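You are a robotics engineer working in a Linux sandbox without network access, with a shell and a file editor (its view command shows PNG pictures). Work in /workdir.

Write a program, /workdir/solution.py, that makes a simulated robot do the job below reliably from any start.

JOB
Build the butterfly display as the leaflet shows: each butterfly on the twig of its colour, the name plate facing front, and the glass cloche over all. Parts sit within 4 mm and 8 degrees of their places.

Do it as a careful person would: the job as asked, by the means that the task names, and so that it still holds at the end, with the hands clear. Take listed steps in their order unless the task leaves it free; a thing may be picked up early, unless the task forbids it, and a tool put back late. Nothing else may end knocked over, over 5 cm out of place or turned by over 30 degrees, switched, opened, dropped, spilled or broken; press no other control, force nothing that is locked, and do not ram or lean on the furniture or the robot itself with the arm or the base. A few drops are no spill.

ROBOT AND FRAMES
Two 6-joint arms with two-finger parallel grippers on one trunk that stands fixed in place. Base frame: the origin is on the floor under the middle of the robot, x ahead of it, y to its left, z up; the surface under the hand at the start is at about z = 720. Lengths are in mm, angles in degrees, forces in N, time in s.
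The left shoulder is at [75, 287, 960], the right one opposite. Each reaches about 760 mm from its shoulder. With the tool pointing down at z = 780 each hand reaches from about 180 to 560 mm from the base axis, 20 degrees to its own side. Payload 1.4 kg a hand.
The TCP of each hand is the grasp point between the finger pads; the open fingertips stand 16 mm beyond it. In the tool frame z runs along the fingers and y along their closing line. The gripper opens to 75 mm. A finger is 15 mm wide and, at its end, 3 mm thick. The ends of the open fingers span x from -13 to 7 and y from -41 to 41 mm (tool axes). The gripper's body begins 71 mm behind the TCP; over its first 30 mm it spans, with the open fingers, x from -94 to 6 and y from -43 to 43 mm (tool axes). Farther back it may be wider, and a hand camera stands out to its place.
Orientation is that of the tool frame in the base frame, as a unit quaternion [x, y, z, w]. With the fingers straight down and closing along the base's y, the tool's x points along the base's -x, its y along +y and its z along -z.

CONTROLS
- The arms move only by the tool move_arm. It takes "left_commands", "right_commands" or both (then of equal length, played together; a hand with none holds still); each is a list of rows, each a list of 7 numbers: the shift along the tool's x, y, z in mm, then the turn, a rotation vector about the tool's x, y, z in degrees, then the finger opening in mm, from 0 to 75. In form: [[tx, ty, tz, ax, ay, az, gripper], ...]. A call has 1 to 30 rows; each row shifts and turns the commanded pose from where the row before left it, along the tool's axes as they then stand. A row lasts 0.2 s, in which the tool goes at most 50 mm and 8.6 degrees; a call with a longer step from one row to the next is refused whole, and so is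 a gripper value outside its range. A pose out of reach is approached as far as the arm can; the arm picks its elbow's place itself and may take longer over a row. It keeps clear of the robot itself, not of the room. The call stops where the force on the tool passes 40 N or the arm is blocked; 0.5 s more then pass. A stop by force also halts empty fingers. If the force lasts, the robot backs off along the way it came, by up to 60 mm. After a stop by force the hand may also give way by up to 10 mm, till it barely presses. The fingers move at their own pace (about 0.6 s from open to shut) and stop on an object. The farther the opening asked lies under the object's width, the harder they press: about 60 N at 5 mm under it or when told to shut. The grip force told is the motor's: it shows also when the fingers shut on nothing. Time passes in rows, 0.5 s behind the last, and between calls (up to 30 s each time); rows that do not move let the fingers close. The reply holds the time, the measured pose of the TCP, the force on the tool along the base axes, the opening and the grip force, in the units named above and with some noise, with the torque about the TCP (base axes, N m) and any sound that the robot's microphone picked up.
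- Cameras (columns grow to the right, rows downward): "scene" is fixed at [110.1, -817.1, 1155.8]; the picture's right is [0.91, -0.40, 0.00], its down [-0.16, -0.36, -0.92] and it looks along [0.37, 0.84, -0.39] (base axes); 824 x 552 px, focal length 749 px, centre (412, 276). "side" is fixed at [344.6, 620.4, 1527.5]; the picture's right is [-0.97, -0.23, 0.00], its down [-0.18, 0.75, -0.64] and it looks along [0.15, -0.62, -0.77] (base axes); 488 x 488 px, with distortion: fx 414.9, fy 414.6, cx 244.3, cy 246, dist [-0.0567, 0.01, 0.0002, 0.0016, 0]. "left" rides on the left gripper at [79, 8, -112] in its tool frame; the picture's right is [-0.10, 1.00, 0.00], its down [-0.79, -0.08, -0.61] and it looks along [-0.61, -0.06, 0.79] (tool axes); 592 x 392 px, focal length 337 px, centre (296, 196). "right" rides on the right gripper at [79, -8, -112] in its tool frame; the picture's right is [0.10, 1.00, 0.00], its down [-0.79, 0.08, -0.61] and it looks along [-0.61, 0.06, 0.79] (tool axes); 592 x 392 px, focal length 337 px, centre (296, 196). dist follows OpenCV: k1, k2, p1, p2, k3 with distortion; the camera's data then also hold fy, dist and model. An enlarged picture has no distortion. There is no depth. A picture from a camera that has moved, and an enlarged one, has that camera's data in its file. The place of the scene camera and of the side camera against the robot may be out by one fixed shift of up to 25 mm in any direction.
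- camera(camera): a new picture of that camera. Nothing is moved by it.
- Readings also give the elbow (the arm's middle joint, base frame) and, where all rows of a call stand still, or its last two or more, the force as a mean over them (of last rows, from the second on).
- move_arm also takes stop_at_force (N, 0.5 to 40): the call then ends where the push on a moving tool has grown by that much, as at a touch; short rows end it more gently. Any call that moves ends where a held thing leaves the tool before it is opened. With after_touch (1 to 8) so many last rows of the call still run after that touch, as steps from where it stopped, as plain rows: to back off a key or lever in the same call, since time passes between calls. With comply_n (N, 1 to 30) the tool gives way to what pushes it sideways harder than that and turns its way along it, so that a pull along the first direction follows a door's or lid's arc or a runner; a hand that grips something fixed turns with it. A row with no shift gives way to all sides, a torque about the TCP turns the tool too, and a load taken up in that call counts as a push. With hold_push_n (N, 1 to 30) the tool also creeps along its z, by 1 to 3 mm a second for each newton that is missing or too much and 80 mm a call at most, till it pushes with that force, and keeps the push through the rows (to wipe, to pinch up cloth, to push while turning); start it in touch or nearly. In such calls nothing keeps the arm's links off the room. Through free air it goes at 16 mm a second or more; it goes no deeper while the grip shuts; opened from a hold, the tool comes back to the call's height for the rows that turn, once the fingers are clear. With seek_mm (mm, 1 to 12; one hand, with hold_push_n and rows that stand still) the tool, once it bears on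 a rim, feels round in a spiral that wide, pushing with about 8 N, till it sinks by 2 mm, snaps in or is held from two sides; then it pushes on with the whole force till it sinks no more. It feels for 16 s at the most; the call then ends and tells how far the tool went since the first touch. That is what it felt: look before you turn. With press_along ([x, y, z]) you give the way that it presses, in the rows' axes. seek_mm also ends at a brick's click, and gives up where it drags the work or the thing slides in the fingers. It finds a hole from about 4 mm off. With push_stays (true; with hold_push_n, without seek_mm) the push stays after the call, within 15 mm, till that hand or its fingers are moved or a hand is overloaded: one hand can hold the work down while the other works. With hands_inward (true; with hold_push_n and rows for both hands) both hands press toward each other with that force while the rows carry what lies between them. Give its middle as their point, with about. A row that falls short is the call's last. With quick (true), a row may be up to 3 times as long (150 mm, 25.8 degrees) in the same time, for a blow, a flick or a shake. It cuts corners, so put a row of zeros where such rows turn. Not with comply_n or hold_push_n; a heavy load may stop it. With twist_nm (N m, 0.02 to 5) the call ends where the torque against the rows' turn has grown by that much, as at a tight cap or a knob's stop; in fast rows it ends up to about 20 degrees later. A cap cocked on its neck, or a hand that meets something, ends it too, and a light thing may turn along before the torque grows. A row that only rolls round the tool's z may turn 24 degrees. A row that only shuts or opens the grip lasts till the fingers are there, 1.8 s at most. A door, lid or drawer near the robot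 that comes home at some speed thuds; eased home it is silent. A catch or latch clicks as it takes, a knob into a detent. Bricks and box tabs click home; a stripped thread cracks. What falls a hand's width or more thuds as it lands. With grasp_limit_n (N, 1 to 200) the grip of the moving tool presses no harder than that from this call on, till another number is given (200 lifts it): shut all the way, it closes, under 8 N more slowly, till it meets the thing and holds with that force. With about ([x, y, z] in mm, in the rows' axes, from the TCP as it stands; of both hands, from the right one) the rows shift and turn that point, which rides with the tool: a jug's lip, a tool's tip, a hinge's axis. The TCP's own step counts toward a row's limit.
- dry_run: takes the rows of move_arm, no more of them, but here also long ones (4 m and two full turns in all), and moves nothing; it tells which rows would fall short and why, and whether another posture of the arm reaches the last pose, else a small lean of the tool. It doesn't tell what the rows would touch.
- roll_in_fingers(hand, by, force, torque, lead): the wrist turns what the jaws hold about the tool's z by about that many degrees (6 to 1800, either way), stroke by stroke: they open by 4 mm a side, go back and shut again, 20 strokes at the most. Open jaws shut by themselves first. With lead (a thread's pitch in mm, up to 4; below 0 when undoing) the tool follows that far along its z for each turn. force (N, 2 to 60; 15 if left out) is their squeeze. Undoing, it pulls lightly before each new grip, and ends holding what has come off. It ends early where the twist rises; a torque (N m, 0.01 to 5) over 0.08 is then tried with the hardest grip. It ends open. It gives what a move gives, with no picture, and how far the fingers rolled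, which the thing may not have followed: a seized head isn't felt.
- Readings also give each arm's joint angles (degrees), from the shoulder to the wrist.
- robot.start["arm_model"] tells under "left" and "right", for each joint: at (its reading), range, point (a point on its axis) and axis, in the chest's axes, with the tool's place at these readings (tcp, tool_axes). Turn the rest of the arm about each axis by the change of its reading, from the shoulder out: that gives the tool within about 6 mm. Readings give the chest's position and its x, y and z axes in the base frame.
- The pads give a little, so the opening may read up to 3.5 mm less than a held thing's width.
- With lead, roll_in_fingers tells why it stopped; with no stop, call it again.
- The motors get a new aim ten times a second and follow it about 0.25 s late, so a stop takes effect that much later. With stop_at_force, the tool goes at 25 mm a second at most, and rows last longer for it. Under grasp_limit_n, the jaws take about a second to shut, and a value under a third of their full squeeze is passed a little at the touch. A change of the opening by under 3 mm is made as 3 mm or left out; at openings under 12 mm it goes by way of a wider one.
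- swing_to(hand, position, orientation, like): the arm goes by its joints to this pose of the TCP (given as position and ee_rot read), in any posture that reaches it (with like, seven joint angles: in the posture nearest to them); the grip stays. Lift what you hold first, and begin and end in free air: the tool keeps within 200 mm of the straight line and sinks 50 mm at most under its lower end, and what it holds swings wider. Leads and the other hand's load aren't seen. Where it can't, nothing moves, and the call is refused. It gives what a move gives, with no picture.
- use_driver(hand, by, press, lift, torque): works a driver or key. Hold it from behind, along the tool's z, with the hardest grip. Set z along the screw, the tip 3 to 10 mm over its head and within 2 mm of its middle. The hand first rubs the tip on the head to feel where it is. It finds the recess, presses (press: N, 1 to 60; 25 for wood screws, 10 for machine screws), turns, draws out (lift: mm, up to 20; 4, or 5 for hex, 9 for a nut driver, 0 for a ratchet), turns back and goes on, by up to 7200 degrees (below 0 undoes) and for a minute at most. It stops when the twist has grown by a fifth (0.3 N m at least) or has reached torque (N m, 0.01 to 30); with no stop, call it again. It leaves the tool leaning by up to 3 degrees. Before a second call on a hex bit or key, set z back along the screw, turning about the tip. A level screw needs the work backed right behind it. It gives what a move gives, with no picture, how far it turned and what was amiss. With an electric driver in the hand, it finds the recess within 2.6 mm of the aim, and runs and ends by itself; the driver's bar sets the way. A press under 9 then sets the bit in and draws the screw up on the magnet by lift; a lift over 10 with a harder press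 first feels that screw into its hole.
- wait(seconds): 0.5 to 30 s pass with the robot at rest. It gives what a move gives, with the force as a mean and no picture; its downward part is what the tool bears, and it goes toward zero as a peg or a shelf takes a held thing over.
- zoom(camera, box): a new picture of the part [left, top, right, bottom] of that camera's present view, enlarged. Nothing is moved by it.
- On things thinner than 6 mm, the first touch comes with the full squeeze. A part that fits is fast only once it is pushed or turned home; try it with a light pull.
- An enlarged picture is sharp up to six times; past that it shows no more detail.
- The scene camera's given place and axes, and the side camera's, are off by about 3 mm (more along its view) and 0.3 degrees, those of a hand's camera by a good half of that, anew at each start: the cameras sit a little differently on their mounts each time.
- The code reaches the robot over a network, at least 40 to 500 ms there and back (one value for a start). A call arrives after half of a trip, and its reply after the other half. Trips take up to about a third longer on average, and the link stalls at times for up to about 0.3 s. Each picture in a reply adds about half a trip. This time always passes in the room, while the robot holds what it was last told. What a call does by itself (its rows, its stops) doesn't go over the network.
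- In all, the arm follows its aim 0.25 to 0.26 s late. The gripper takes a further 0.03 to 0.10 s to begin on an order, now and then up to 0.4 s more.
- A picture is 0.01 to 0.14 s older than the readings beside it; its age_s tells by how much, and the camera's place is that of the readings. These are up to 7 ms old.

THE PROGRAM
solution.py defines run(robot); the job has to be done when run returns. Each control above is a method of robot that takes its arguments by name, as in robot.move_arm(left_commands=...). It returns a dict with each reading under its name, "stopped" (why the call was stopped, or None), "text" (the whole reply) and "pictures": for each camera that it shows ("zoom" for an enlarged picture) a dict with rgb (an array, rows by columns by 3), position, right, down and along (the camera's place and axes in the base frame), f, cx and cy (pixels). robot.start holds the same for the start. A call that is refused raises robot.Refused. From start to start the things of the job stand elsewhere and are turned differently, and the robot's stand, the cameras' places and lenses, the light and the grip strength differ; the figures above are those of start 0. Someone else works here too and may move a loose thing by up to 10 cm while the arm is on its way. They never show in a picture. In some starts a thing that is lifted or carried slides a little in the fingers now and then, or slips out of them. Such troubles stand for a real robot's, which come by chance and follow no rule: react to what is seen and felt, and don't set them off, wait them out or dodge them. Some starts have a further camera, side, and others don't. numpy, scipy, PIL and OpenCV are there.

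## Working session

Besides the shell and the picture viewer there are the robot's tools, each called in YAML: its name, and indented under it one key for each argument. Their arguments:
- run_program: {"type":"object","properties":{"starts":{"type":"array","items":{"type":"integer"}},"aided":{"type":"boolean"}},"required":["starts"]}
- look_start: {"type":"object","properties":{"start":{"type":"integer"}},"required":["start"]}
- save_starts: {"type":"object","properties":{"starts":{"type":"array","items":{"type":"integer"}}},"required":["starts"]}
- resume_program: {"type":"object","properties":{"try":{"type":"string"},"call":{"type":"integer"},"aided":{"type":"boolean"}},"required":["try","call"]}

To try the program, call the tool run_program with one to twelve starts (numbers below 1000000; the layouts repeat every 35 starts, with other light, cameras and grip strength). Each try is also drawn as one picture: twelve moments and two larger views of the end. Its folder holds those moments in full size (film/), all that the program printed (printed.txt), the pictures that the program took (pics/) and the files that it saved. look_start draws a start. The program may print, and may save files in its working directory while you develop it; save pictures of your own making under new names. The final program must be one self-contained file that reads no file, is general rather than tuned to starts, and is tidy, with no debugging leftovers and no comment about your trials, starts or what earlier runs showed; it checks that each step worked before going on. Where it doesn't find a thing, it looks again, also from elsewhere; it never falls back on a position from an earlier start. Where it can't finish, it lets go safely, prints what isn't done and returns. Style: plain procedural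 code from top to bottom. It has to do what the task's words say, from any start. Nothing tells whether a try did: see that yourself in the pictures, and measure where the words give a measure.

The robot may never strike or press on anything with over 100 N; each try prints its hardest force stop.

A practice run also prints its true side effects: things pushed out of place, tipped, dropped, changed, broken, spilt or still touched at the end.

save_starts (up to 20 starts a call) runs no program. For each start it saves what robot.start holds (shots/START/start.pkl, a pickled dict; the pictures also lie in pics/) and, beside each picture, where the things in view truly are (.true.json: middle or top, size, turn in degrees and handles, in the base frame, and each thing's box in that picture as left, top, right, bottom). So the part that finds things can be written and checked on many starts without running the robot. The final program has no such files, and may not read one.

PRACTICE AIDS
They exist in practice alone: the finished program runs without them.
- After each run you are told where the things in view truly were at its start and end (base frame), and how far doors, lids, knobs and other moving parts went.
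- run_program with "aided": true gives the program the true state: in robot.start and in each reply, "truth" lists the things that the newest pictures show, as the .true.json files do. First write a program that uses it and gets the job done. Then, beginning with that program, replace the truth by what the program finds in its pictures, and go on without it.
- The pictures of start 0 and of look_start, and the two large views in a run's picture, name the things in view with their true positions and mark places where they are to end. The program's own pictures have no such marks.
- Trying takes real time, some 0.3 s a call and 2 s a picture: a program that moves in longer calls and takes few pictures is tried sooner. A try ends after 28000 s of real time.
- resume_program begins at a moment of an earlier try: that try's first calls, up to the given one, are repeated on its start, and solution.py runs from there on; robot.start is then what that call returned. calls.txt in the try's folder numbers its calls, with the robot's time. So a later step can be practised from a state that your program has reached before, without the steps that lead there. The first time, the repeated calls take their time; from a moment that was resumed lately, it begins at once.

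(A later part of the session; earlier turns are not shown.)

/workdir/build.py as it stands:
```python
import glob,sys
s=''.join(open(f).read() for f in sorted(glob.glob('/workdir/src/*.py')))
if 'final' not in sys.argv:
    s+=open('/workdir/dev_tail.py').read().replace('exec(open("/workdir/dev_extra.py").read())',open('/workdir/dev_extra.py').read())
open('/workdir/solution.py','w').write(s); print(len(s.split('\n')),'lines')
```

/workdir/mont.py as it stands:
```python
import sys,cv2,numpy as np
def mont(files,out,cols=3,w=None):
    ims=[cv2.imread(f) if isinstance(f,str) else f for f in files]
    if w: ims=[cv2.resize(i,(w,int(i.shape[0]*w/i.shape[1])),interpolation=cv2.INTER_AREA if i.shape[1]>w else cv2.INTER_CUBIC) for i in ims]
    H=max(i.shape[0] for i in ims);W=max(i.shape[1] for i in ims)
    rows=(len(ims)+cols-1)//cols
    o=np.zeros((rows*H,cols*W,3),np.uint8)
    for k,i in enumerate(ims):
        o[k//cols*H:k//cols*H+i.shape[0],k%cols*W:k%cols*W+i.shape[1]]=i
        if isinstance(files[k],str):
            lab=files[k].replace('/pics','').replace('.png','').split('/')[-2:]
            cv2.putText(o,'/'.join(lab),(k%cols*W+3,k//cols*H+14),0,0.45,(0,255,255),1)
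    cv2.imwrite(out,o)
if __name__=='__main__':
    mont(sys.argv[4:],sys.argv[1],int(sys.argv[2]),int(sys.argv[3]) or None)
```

run_program:
  starts: [2,7,11,13,15,18]

```text
start 2: the program ran to its end; ended at 106 s after 73 calls; force stops 0; side effects: none; picture: runs/012_start2/film.png
truly, at the start (base frame, mm): round cloche base middle [512.0, -90.0, 747.0], turned -89.0 degrees; lower branch middle [439.0, 98.0, 765.0], turned -89.0 degrees; blue butterfly middle [499.0, -350.0, 763.0], turned -89.0 degrees; orange butterfly middle [575.0, -379.0, 763.0], turned -89.0 degrees; white butterfly middle [425.0, -397.0, 763.0], turned -89.0 degrees; green butterfly middle [571.0, -229.0, 763.0], turned -89.0 degrees; upper branch middle [633.0, 88.0, 764.0], turned -171.0 degrees; yellow butterfly middle [427.0, -472.0, 763.0], turned -89.0 degrees; red butterfly middle [573.0, -304.0, 763.0], turned -89.0 degrees; pink butterfly middle [423.0, -322.0, 763.0], turned -89.0 degrees; teal butterfly middle [501.0, -425.0, 763.0], turned -89.0 degrees; purple butterfly middle [497.0, -275.0, 763.0], turned -89.0 degrees; snail shell middle [436.0, 367.0, 735.0], turned 30.0 degrees; toadstool middle [436.0, 250.0, 738.0], turned -101.0 degrees; fir cone middle [380.0, 194.0, 751.0], turned 5.0 degrees; butterfly name plate middle [372.0, -94.0, 748.0], turned -89.0 degrees
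truly, at the end (base frame, mm): round cloche base middle [512.0, -90.0, 747.0], turned -89.0 degrees; lower branch middle [439.0, 98.0, 765.0], turned -89.0 degrees; blue butterfly middle [499.0, -350.0, 763.0], turned -89.0 degrees; orange butterfly middle [575.0, -379.0, 763.0], turned -89.0 degrees; white butterfly middle [425.0, -397.0, 763.0], turned -89.0 degrees; green butterfly middle [571.0, -229.0, 763.0], turned -89.0 degrees; upper branch middle [633.0, 88.0, 764.0], turned -171.0 degrees; yellow butterfly middle [427.0, -472.0, 763.0], turned -89.0 degrees; red butterfly middle [573.0, -304.0, 763.0], turned -89.0 degrees; pink butterfly middle [423.0, -322.0, 763.0], turned -89.0 degrees; teal butterfly middle [501.0, -425.0, 763.0], turned -89.0 degrees; purple butterfly middle [497.0, -275.0, 763.0], turned -89.0 degrees; snail shell middle [436.0, 367.0, 735.0], turned 30.0 degrees; toadstool middle [436.0, 250.0, 738.0], turned -101.0 degrees; fir cone middle [380.0, 194.0, 751.0], turned 5.0 degrees; butterfly name plate middle [372.0, -94.0, 748.0], turned -89.0 degrees
calls 73 robot time 106 real 101

start 7: the program ran to its end; ended at 141 s after 75 calls; force stops 0; side effects: none; picture: runs/012_start7/film.png
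truly, at the start (base frame, mm): round cloche base middle [419.0, -159.0, 747.0], turned -90.0 degrees; lower branch middle [350.0, 31.0, 765.0], turned -90.0 degrees; blue butterfly middle [400.0, -419.0, 763.0], turned -90.0 degrees; orange butterfly middle [476.0, -449.0, 763.0], turned -90.0 degrees; white butterfly middle [326.0, -464.0, 763.0], turned -90.0 degrees; green butterfly middle [475.0, -299.0, 763.0], turned -90.0 degrees; upper branch middle [439.0, 47.0, 764.0], turned 122.0 degrees; yellow butterfly middle [326.0, -539.0, 763.0], turned -90.0 degrees; red butterfly middle [475.0, -374.0, 763.0], turned -90.0 degrees; pink butterfly middle [325.0, -389.0, 763.0], turned -90.0 degrees; teal butterfly middle [401.0, -494.0, 763.0], turned -90.0 degrees; purple butterfly middle [400.0, -344.0, 763.0], turned -90.0 degrees; snail shell middle [342.0, 322.0, 735.0], turned -71.0 degrees; toadstool middle [280.0, 246.0, 750.0], turned -147.0 degrees; fir cone middle [275.0, 128.0, 751.0], turned -44.0 degrees; butterfly name plate middle [279.0, -159.0, 748.0], turned -90.0 degrees
truly, at the end (base frame, mm): round cloche base middle [419.0, -159.0, 747.0], turned -90.0 degrees; lower branch middle [350.0, 31.0, 765.0], turned -90.0 degrees; blue butterfly middle [400.0, -419.0, 763.0], turned -90.0 degrees; orange butterfly middle [476.0, -449.0, 763.0], turned -90.0 degrees; white butterfly middle [326.0, -464.0, 763.0], turned -90.0 degrees; green butterfly middle [475.0, -299.0, 763.0], turned -90.0 degrees; upper branch middle [439.0, 47.0, 764.0], turned 122.0 degrees; yellow butterfly middle [326.0, -539.0, 763.0], turned -90.0 degrees; red butterfly middle [475.0, -374.0, 763.0], turned -90.0 degrees; pink butterfly middle [325.0, -389.0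, 763.0], turned -90.0 degrees; teal butterfly middle [401.0, -494.0, 763.0], turned -90.0 degrees; purple butterfly middle [400.0, -344.0, 763.0], turned -90.0 degrees; snail shell middle [342.0, 322.0, 735.0], turned -71.0 degrees; toadstool middle [280.0, 246.0, 750.0], turned -147.0 degrees; fir cone middle [275.0, 128.0, 751.0], turned -44.0 degrees; butterfly name plate middle [279.0, -159.0, 748.0], turned -90.0 degrees
calls 75 robot time 140 real 114

start 11: the program ran to its end; ended at 128 s after 71 calls; force stops 0; side effects: none; picture: runs/012_start11/film.png
truly, at the start (base frame, mm): round cloche base middle [477.0, -49.0, 747.0], turned -91.0 degrees; lower branch middle [318.0, 119.0, 746.0], turned 145.0 degrees; blue butterfly middle [452.0, -308.0, 763.0], turned -91.0 degrees; orange butterfly middle [527.0, -340.0, 763.0], turned -91.0 degrees; white butterfly middle [377.0, -352.0, 763.0], turned -91.0 degrees; green butterfly middle [530.0, -190.0, 763.0], turned -91.0 degrees; upper branch middle [600.0, 137.0, 764.0], turned -125.0 degrees; yellow butterfly middle [375.0, -427.0, 763.0], turned -91.0 degrees; red butterfly middle [528.0, -265.0, 763.0], turned -91.0 degrees; pink butterfly middle [378.0, -277.0, 763.0], turned -91.0 degrees; teal butterfly middle [451.0, -383.0, 763.0], turned -91.0 degrees; purple butterfly middle [454.0, -233.0, 763.0], turned -91.0 degrees; snail shell middle [388.0, 392.0, 744.0], turned 78.0 degrees; toadstool middle [282.0, 268.0, 740.0], turned 41.0 degrees; fir cone middle [489.0, 173.0, 751.0], turned -105.0 degrees; butterfly name plate middle [337.0, -46.0, 748.0], turned -91.0 degrees
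truly, at the end (base frame, mm): round cloche base middle [477.0, -49.0, 747.0], turned -91.0 degrees; lower branch middle [318.0, 119.0, 746.0], turned 145.0 degrees; blue butterfly middle [452.0, -308.0, 763.0], turned -91.0 degrees; orange butterfly middle [527.0, -340.0, 763.0], turned -91.0 degrees; white butterfly middle [377.0, -352.0, 763.0], turned -91.0 degrees; green butterfly middle [530.0, -190.0, 763.0], turned -91.0 degrees; upper branch middle [600.0, 137.0, 764.0], turned -125.0 degrees; yellow butterfly middle [375.0, -427.0, 763.0], turned -91.0 degrees; red butterfly middle [528.0, -265.0, 763.0], turned -91.0 degrees; pink butterfly middle [378.0, -277.0, 763.0], turned -91.0 degrees; teal butterfly middle [451.0, -383.0, 763.0], turned -91.0 degrees; purple butterfly middle [454.0, -233.0, 763.0], turned -91.0 degrees; snail shell middle [388.0, 392.0, 744.0], turned 78.0 degrees; toadstool middle [281.0, 268.0, 740.0], turned 41.0 degrees; fir cone middle [489.0, 173.0, 751.0], turned -105.0 degrees; butterfly name plate middle [337.0, -46.0, 748.0], turned -91.0 degrees
calls 71 robot time 128 real 147

start 13: the program ran to its end; ended at 116 s after 77 calls; force stops 0; side effects: none; picture: runs/012_start13/film.png
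truly, at the start (base frame, mm): round cloche base middle [466.0, -101.0, 747.0], turned -90.0 degrees; lower branch middle [420.0, 66.0, 753.0], turned -179.0 degrees; blue butterfly middle [445.0, -361.0, 763.0], turned -90.0 degrees; orange butterfly middle [520.0, -392.0, 763.0], turned -90.0 degrees; white butterfly middle [370.0, -406.0, 763.0], turned -90.0 degrees; green butterfly middle [520.0, -242.0, 763.0], turned -90.0 degrees; upper branch middle [603.0, 76.0, 755.0], turned 28.0 degrees; yellow butterfly middle [370.0, -481.0, 763.0], turned -90.0 degrees; red butterfly middle [520.0, -317.0, 763.0], turned -90.0 degrees; pink butterfly middle [370.0, -331.0, 763.0], turned -90.0 degrees; teal butterfly middle [445.0, -436.0, 763.0], turned -90.0 degrees; purple butterfly middle [445.0, -286.0, 763.0], turned -90.0 degrees; snail shell middle [326.0, 310.0, 744.0], turned -171.0 degrees; toadstool middle [480.0, 377.0, 741.0], turned -151.0 degrees; fir cone middle [331.0, 159.0, 751.0], turned -156.0 degrees; butterfly name plate middle [326.0, -101.0, 748.0], turned -90.0 degrees
truly, at the end (base frame, mm): round cloche base middle [466.0, -101.0, 747.0], turned -90.0 degrees; lower branch middle [420.0, 66.0, 753.0], turned -179.0 degrees; blue butterfly middle [445.0, -361.0, 763.0], turned -90.0 degrees; orange butterfly middle [520.0, -392.0, 763.0], turned -90.0 degrees; white butterfly middle [370.0, -406.0, 763.0], turned -90.0 degrees; green butterfly middle [520.0, -242.0, 763.0], turned -90.0 degrees; upper branch middle [603.0, 76.0, 755.0], turned 28.0 degrees; yellow butterfly middle [370.0, -481.0, 763.0], turned -90.0 degrees; red butterfly middle [520.0, -317.0, 763.0], turned -90.0 degrees; pink butterfly middle [370.0, -331.0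, 763.0], turned -90.0 degrees; teal butterfly middle [445.0, -436.0, 763.0], turned -90.0 degrees; purple butterfly middle [445.0, -286.0, 763.0], turned -90.0 degrees; snail shell middle [326.0, 310.0, 744.0], turned -171.0 degrees; toadstool middle [480.0, 377.0, 741.0], turned -151.0 degrees; fir cone middle [331.0, 159.0, 751.0], turned -156.0 degrees; butterfly name plate middle [326.0, -101.0, 748.0], turned -90.0 degrees
calls 77 robot time 116 real 107

start 15: the program ran to its end; ended at 121 s after 73 calls; force stops 0; side effects: none; picture: runs/012_start15/film.png
truly, at the start (base frame, mm): round cloche base middle [472.0, -100.0, 747.0], turned -90.0 degrees; lower branch middle [417.0, 105.0, 754.0], turned 94.0 degrees; blue butterfly middle [452.0, -360.0, 763.0], turned -90.0 degrees; orange butterfly middle [527.0, -390.0, 763.0], turned -90.0 degrees; white butterfly middle [377.0, -405.0, 763.0], turned -90.0 degrees; green butterfly middle [527.0, -240.0, 763.0], turned -90.0 degrees; upper branch middle [312.0, 103.0, 764.0], turned 95.0 degrees; yellow butterfly middle [377.0, -480.0, 763.0], turned -90.0 degrees; red butterfly middle [527.0, -315.0, 763.0], turned -90.0 degrees; pink butterfly middle [377.0, -330.0, 763.0], turned -90.0 degrees; teal butterfly middle [452.0, -435.0, 763.0], turned -90.0 degrees; purple butterfly middle [452.0, -285.0, 763.0], turned -90.0 degrees; snail shell middle [335.0, 209.0, 744.0], turned -10.0 degrees; toadstool middle [321.0, 289.0, 750.0], turned -163.0 degrees; fir cone middle [418.0, 231.0, 739.0], turned -75.0 degrees; butterfly name plate middle [332.0, -100.0, 748.0], turned -90.0 degrees
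truly, at the end (base frame, mm): round cloche base middle [472.0, -100.0, 747.0], turned -90.0 degrees; lower branch middle [417.0, 105.0, 754.0], turned 94.0 degrees; blue butterfly middle [452.0, -360.0, 763.0], turned -90.0 degrees; orange butterfly middle [527.0, -390.0, 763.0], turned -90.0 degrees; white butterfly middle [377.0, -405.0, 763.0], turned -90.0 degrees; green butterfly middle [527.0, -240.0, 763.0], turned -90.0 degrees; upper branch middle [312.0, 103.0, 764.0], turned 95.0 degrees; yellow butterfly middle [377.0, -480.0, 763.0], turned -90.0 degrees; red butterfly middle [527.0, -315.0, 763.0], turned -90.0 degrees; pink butterfly middle [377.0, -330.0, 763.0], turned -90.0 degrees; teal butterfly middle [452.0, -435.0, 763.0], turned -90.0 degrees; purple butterfly middle [452.0, -285.0, 763.0], turned -90.0 degrees; snail shell middle [335.0, 209.0, 744.0], turned -10.0 degrees; toadstool middle [321.0, 289.0, 750.0], turned -163.0 degrees; fir cone middle [418.0, 231.0, 739.0], turned -75.0 degrees; butterfly name plate middle [332.0, -100.0, 748.0], turned -90.0 degrees
calls 73 robot time 121 real 108

start 18: the program ran to its end; ended at 110 s after 73 calls; force stops 0; side effects: none; picture: runs/012_start18/film.png
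truly, at the start (base frame, mm): round cloche base middle [563.0, -52.0, 747.0], turned -89.0 degrees; lower branch middle [564.0, 128.0, 759.0], turned -88.0 degrees; blue butterfly middle [547.0, -312.0, 763.0], turned -89.0 degrees; orange butterfly middle [622.0, -341.0, 763.0], turned -89.0 degrees; white butterfly middle [472.0, -358.0, 763.0], turned -89.0 degrees; green butterfly middle [620.0, -191.0, 763.0], turned -89.0 degrees; upper branch middle [397.0, 227.0, 764.0], turned -87.0 degrees; yellow butterfly middle [473.0, -433.0, 763.0], turned -89.0 degrees; red butterfly middle [621.0, -266.0, 763.0], turned -89.0 degrees; pink butterfly middle [471.0, -283.0, 763.0], turned -89.0 degrees; teal butterfly middle [548.0, -387.0, 763.0], turned -89.0 degrees; purple butterfly middle [546.0, -237.0, 763.0], turned -89.0 degrees; snail shell middle [486.0, 306.0, 744.0], turned 79.0 degrees; toadstool middle [572.0, 417.0, 741.0], turned -112.0 degrees; fir cone middle [528.0, 423.0, 742.0], turned -108.0 degrees; butterfly name plate middle [423.0, -54.0, 748.0], turned -89.0 degrees
truly, at the end (base frame, mm): round cloche base middle [563.0, -52.0, 747.0], turned -89.0 degrees; lower branch middle [564.0, 128.0, 759.0], turned -88.0 degrees; blue butterfly middle [547.0, -312.0, 763.0], turned -89.0 degrees; orange butterfly middle [622.0, -341.0, 763.0], turned -89.0 degrees; white butterfly middle [472.0, -358.0, 763.0], turned -89.0 degrees; green butterfly middle [620.0, -191.0, 763.0], turned -89.0 degrees; upper branch middle [397.0, 227.0, 764.0], turned -87.0 degrees; yellow butterfly middle [473.0, -433.0, 763.0], turned -89.0 degrees; red butterfly middle [621.0, -266.0, 763.0], turned -89.0 degrees; pink butterfly middle [471.0, -283.0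, 763.0], turned -89.0 degrees; teal butterfly middle [548.0, -387.0, 763.0], turned -89.0 degrees; purple butterfly middle [546.0, -237.0, 763.0], turned -89.0 degrees; snail shell middle [486.0, 306.0, 744.0], turned 79.0 degrees; toadstool middle [572.0, 417.0, 741.0], turned -112.0 degrees; fir cone middle [528.0, 423.0, 742.0], turned -108.0 degrees; butterfly name plate middle [423.0, -54.0, 748.0], turned -89.0 degrees
calls 73 robot time 109 real 101
```

```bash
cd /workdir
for d in runs/012*; do echo $d; grep -E "calibrate|TROUBLE|!" $d/log.txt | cut -c1-230; grep -c fit_edges $d/log.txt; done; ls -la --time-style=full-iso runs/012*/log.txt | cut -c30-
```

```text
runs/012_start11
[25 45s] calibrate ('right', array([ 0.26,  0.43, -0.21,  5.09, -1.29,  0.6 ]), array([-446.42,   43.17, -765.83,    0.28,   -0.76,    1.38]), array([ 0.75, -2.05,  1.44, -0.12, -0.03, -0.04])) (50.6s)
[46 81s] calibrate ('left', array([ 0.32,  0.07, -0.88, -5.03, -1.77,  2.42]), array([-500.97,   51.92, -763.82,    0.69,    0.02,    1.49]), array([ 0.15, -0.03,  1.16, -0.14, -0.16, -0.09])) (35.2s)
42
runs/012_start13
[29 46s] calibrate ('right', array([-0.66,  0.12, -0.02, -3.44, -0.25, -0.26]), array([-465.13,   97.12, -766.8 ,   -0.2 ,   -1.12,    0.85]), array([-0.16,  0.16, -2.53,  0.04,  0.05,  0.04])) (32.8s)
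[52 74s] calibrate ('left', array([-0.83, -0.29,  0.31,  2.43,  2.71, -1.89]), array([-448.32,   98.73, -765.71,    0.2 ,   -0.3 ,    0.52]), array([-0.62, -0.97, -2.8 , -0.05, -0.24, -0.18])) (27.7s)
54
runs/012_start15
[25 45s] calibrate ('right', array([-1.1 , -0.43, -0.11, -2.3 , -2.05, -4.17]), array([-486.45,  100.92, -765.57,   -0.19,   -0.2 ,    1.63]), array([ 0.14,  0.53,  0.34, -0.12,  0.04, -0.02])) (35.4s)
[48 78s] calibrate ('left', array([-1.23,  0.17,  0.18,  0.66, -1.07,  1.39]), array([-445.61,  101.41, -767.74,    0.06,   -0.8 ,    1.32]), array([ 1.29,  0.47, -0.07, -0.06, -0.02, -0.05])) (30.4s)
48
runs/012_start18
[25 39s] calibrate ('right', array([ 1.16, -0.31, -0.14,  4.56,  0.9 ,  3.56]), array([-534.7 ,   45.72, -776.17,   -0.41,   -0.27,   -1.72]), array([ 0.64,  2.75,  4.34, -0.01, -0.24, -0.15])) (31.0s)
[48 69s] calibrate ('left', array([ 0.83,  0.67,  0.01,  0.08,  3.44, -2.67]), array([-549.3 ,   61.28, -767.06,    0.05,   -1.27,   -2.54]), array([ 2.21,  0.02, -3.2 , -0.02, -0.  , -0.14])) (28.6s)
54
runs/012_start2
[27 43s] calibrate ('right', array([ 0.65,  0.44,  0.07,  0.61, -0.03,  1.81]), array([-480.26,  100.12, -770.16,   -0.19,   -1.33,   -2.23]), array([ 0.6 ,  1.42,  1.73,  0.07, -0.03, -0.02])) (35.7s)
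[48 66s] calibrate ('left', array([ 0.78, -0.07, -0.14,  1.71, -0.26, -1.41]), array([-494.69,  102.72, -769.53,   -0.04,   -0.71,   -1.98]), array([ 3.56,  0.09, -1.29, -0.04,  0.01, -0.12])) (23.7s)
48
runs/012_start7
[27 50s] calibrate ('right', array([ 2.37, -0.52,  0.38,  3.52, -1.67,  1.48]), array([-388.19,  166.15, -767.71,    0.27,   -0.23,   -2.05]), array([ 2.75,  0.86,  1.57, -0.08, -0.05, -0.1 ])) (39.4s)
[50 88s] calibrate ('left', array([ 2.37, -0.14, -0.16, -2.9 , -2.66, -1.95]), array([-435.77,  169.63, -764.03,    0.1 ,   -0.22,   -2.05]), array([ 1.65, -0.01, -2.24,  0.15,  0.09, -0.03])) (27.6s)
56
 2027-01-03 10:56:21.036799667 +0000 runs/012_start11/log.txt
 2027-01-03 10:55:21.602688697 +0000 runs/012_start13/log.txt
 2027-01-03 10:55:22.709249209 +0000 runs/012_start15/log.txt
 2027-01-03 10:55:15.739772974 +0000 runs/012_start18/log.txt
 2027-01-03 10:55:15.117785549 +0000 runs/012_start2/log.txt
 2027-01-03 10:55:47.136798238 +0000 runs/012_start7/log.txt
```

```bash
cd /workdir && ls && wc -l src/*.py && cat build.py dev_tail.py devlib.py
```

```text
__pycache__
build.py
cal0.pkl
cal0.py
cal0w.pkl
dev_extra.py
dev_tail.py
devlib.py
ed.py
ed6.pkl
kin.pkl
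kin.py
kin2.py
lib.py
meas.py
mont.py
pics
plan.py
runs
sfm.py
sfm6.pkl
shots
solution.py
src
start0
t.py
v
  196 src/a_geometry.py
  214 src/b_shapes.py
  251 src/c_vision.py
  192 src/d_motion.py
  140 src/e_looking.py
   12 src/z_main.py
 1005 total
import glob,sys
s=''.join(open(f).read() for f in sorted(glob.glob('/workdir/src/*.py')))
if 'final' not in sys.argv:
    s+=open('/workdir/dev_tail.py').read().replace('exec(open("/workdir/dev_extra.py").read())',open('/workdir/dev_extra.py').read())
open('/workdir/solution.py','w').write(s); print(len(s.split('\n')),'lines')


# ======================================================= development logging
import pickle as _pk, time as _tm, traceback as _tb, os as _os
np.set_printoptions(precision=2, suppress=True, linewidth=200)
_D = dict(n=0, calls=0, t0=_tm.time(), time=0, cell=None)
_LOG = open("log.txt", "w", buffering=1)
def log(*a): print("[%d %.0fs]" % (_D["calls"], _D["time"]), *a, file=_LOG)
def _show(pose): return np.r_[pose[:3, 3], turn_of(pose)]
class _Proxy:
    def __init__(s, r): s.r = r; s.start = r.start; s.Refused = r.Refused
    def __getattr__(s, name):
        def f(**k):
            r = getattr(s.r, name)(**k); _D["calls"] += 1; _D["reply"] = r; _D["time"] = r.get("time", _D["time"])
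            if name == "move_arm":
                h = "left" if "left_commands" in k else "right"
                _D.setdefault("moves", []).append((_D["calls"], h, k, {a: b for a, b in r.items() if a != "pictures"}, _D["cell"]["arms"][h]["command"].copy()))
                odd = [l for l in r["text"].split("\n") if ":" not in l or any(w in l.lower() for w in ("reach", "short", "sound", "heard", "thud", "click", "seek", "felt"))]
                if r["stopped"] or odd: log("   !", h, r["stopped"], odd)
            return r
        return f
_PIECES = {id(p): i for i, p in enumerate([*FINGERS[-1], *FINGERS[1], *PALM, *ARM_PIECES.values()])}
_photograph = photograph
def photograph(cell, arm, point, radius):
    p = _photograph(cell, arm, point, radius); p["n"] = _D["calls"]; shot = _D["reply"]["pictures"]["zoom"]
    cv2.imwrite("p%04d.png" % p["n"], shot["rgb"][:, :, ::-1])
    _pk.dump(dict(shot={a: b for a, b in shot.items() if a != "rgb"}, pose=p["pose"], hand=arm["hand"], point=point, radius=radius, arms=cell["arms"], poses=cell["poses"],
                  blockers=[(_PIECES[id(a)], b) for a, b in p["blockers"]]), open("p%04d.pkl" % p["n"], "wb"))
    return p
def _trace(name, fmt):
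    g = globals().get(name)
    if g is None: return
    def f(*a, **k):
        t = _tm.time()
        try: r = g(*a, **k)
        except Trouble as e: log(name, "TROUBLE", e); raise
        try: log(name, fmt(r, *a, **k), "(%.1fs)" % (_tm.time() - t))
        except Exception as e: log(name, "fmt error", repr(e))
        return r
    globals()[name] = f
def _fit_text(r, pictures, bodies, *a, **k):
    _D.setdefault("fits", []).append((_D["calls"], [p.get("n") for p in pictures], [dict(b) for b in bodies], r[0]))
    return "#%d %s " % (len(_D["fits"]) - 1, [p.get("n") for p in pictures]) + " ".join("%s %s s%.2f" % (b["name"], _show(b["pose"]), b["support"]) for b in bodies)
_trace("fit_edges", _fit_text)
_trace("calibrate", lambda r, cell, arm: (arm["hand"], arm["offsets"], _show(arm["mount"]), _show(inv(arm["lens"]) @ arm["camera"])))
_trace("follow", lambda r, cell, arm, corners: (arm["hand"], len(corners), tool_of(arm)[:3, 3].round()))
_new_arm = new_arm
_send = send
def send(cell, *a, **k):
    _D["cell"] = cell
    return _send(cell, *a, **k)
exec(open("/workdir/dev_extra.py").read())
_run = run
def run(robot):
    try: _run(_Proxy(robot))
    except Exception: log(_tb.format_exc()); print(_tb.format_exc()[-600:])
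    finally:
        _pk.dump({k: _D.get(k) for k in ("fits", "moves")}, open("log.pkl", "wb"))
        print("calls", _D["calls"], "robot time %.0f" % _D["time"], "real %.0f" % (_tm.time() - _D["t0"]))
# development helpers on top of the production modules
import glob,pickle,time,sys,os
sys.path.insert(0,'/workdir')
for f in sorted(glob.glob('/workdir/src/*.py')): exec(compile(open(f).read(),f,'exec'))
from mont import mont
np.set_printoptions(precision=2,suppress=True,linewidth=170)
def draw(picture,bodies,blockers=(),scale=1,cam=None,crop=None):
    p=dict(picture); p['pose']=picture['pose'] if cam is None else cam
    I=np.clip(p['rgb'][:,:,::-1]**.75*255,0,255).astype('u1'); I=cv2.resize(I,None,fx=scale,fy=scale,interpolation=cv2.INTER_CUBIC)
    for b in bodies:
        oth=[x for o in bodies if o is not b for x in placed_pieces(o['name'],o['pose'])]
        X=outline(p,b['name'],b['pose'],oth+list(blockers))[0]
        for u in (project(p,apply(b['pose'],X))+.5)*scale-.5: cv2.circle(I,tuple((u*4).astype(int)),4,(255,255,0),-1,cv2.LINE_AA,2)
    return I
def old(run):
    import meas
    out={}
    for n,p in meas.loadc(run).items():
        if p['cam'] not in HANDS: continue
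        w=p['last'][p['cam']+'_width']
        out[n]=lambda p=p,w=w:picture_from(dict(p,rgb=meas.img(p)),p['T'],np.ones(3),[(a,p['tool'][p['cam']]@b) for a,b in hand_pieces(w)[:8]])
    return out
def show(pose): return np.r_[pose[:3,3],turn_of(pose)]
_ALL=[*FINGERS[-1],*FINGERS[1],*PALM,*ARM_PIECES.values()]
def rundir(r): return glob.glob(f'/workdir/runs/{r:03d}_*')[0]
def numbers(r): return sorted(int(f[-8:-4]) for f in glob.glob(rundir(r)+'/p0*.pkl'))
def meta(r,n): return pickle.load(open(f'{rundir(r)}/p{n:04d}.pkl','rb'))
def pic(r,n,balance=None):
    m=meta(r,n); rgb=cv2.imread(f'{rundir(r)}/p{n:04d}.png')[:,:,::-1]
    p=picture_from(dict(m['shot'],rgb=rgb),m['pose'],m['arms'][m['hand']]['balance'] if balance is None else balance,[(_ALL[i],b) for i,b in m['blockers']]); p.update(n=n,hand=m['hand']); return p
```

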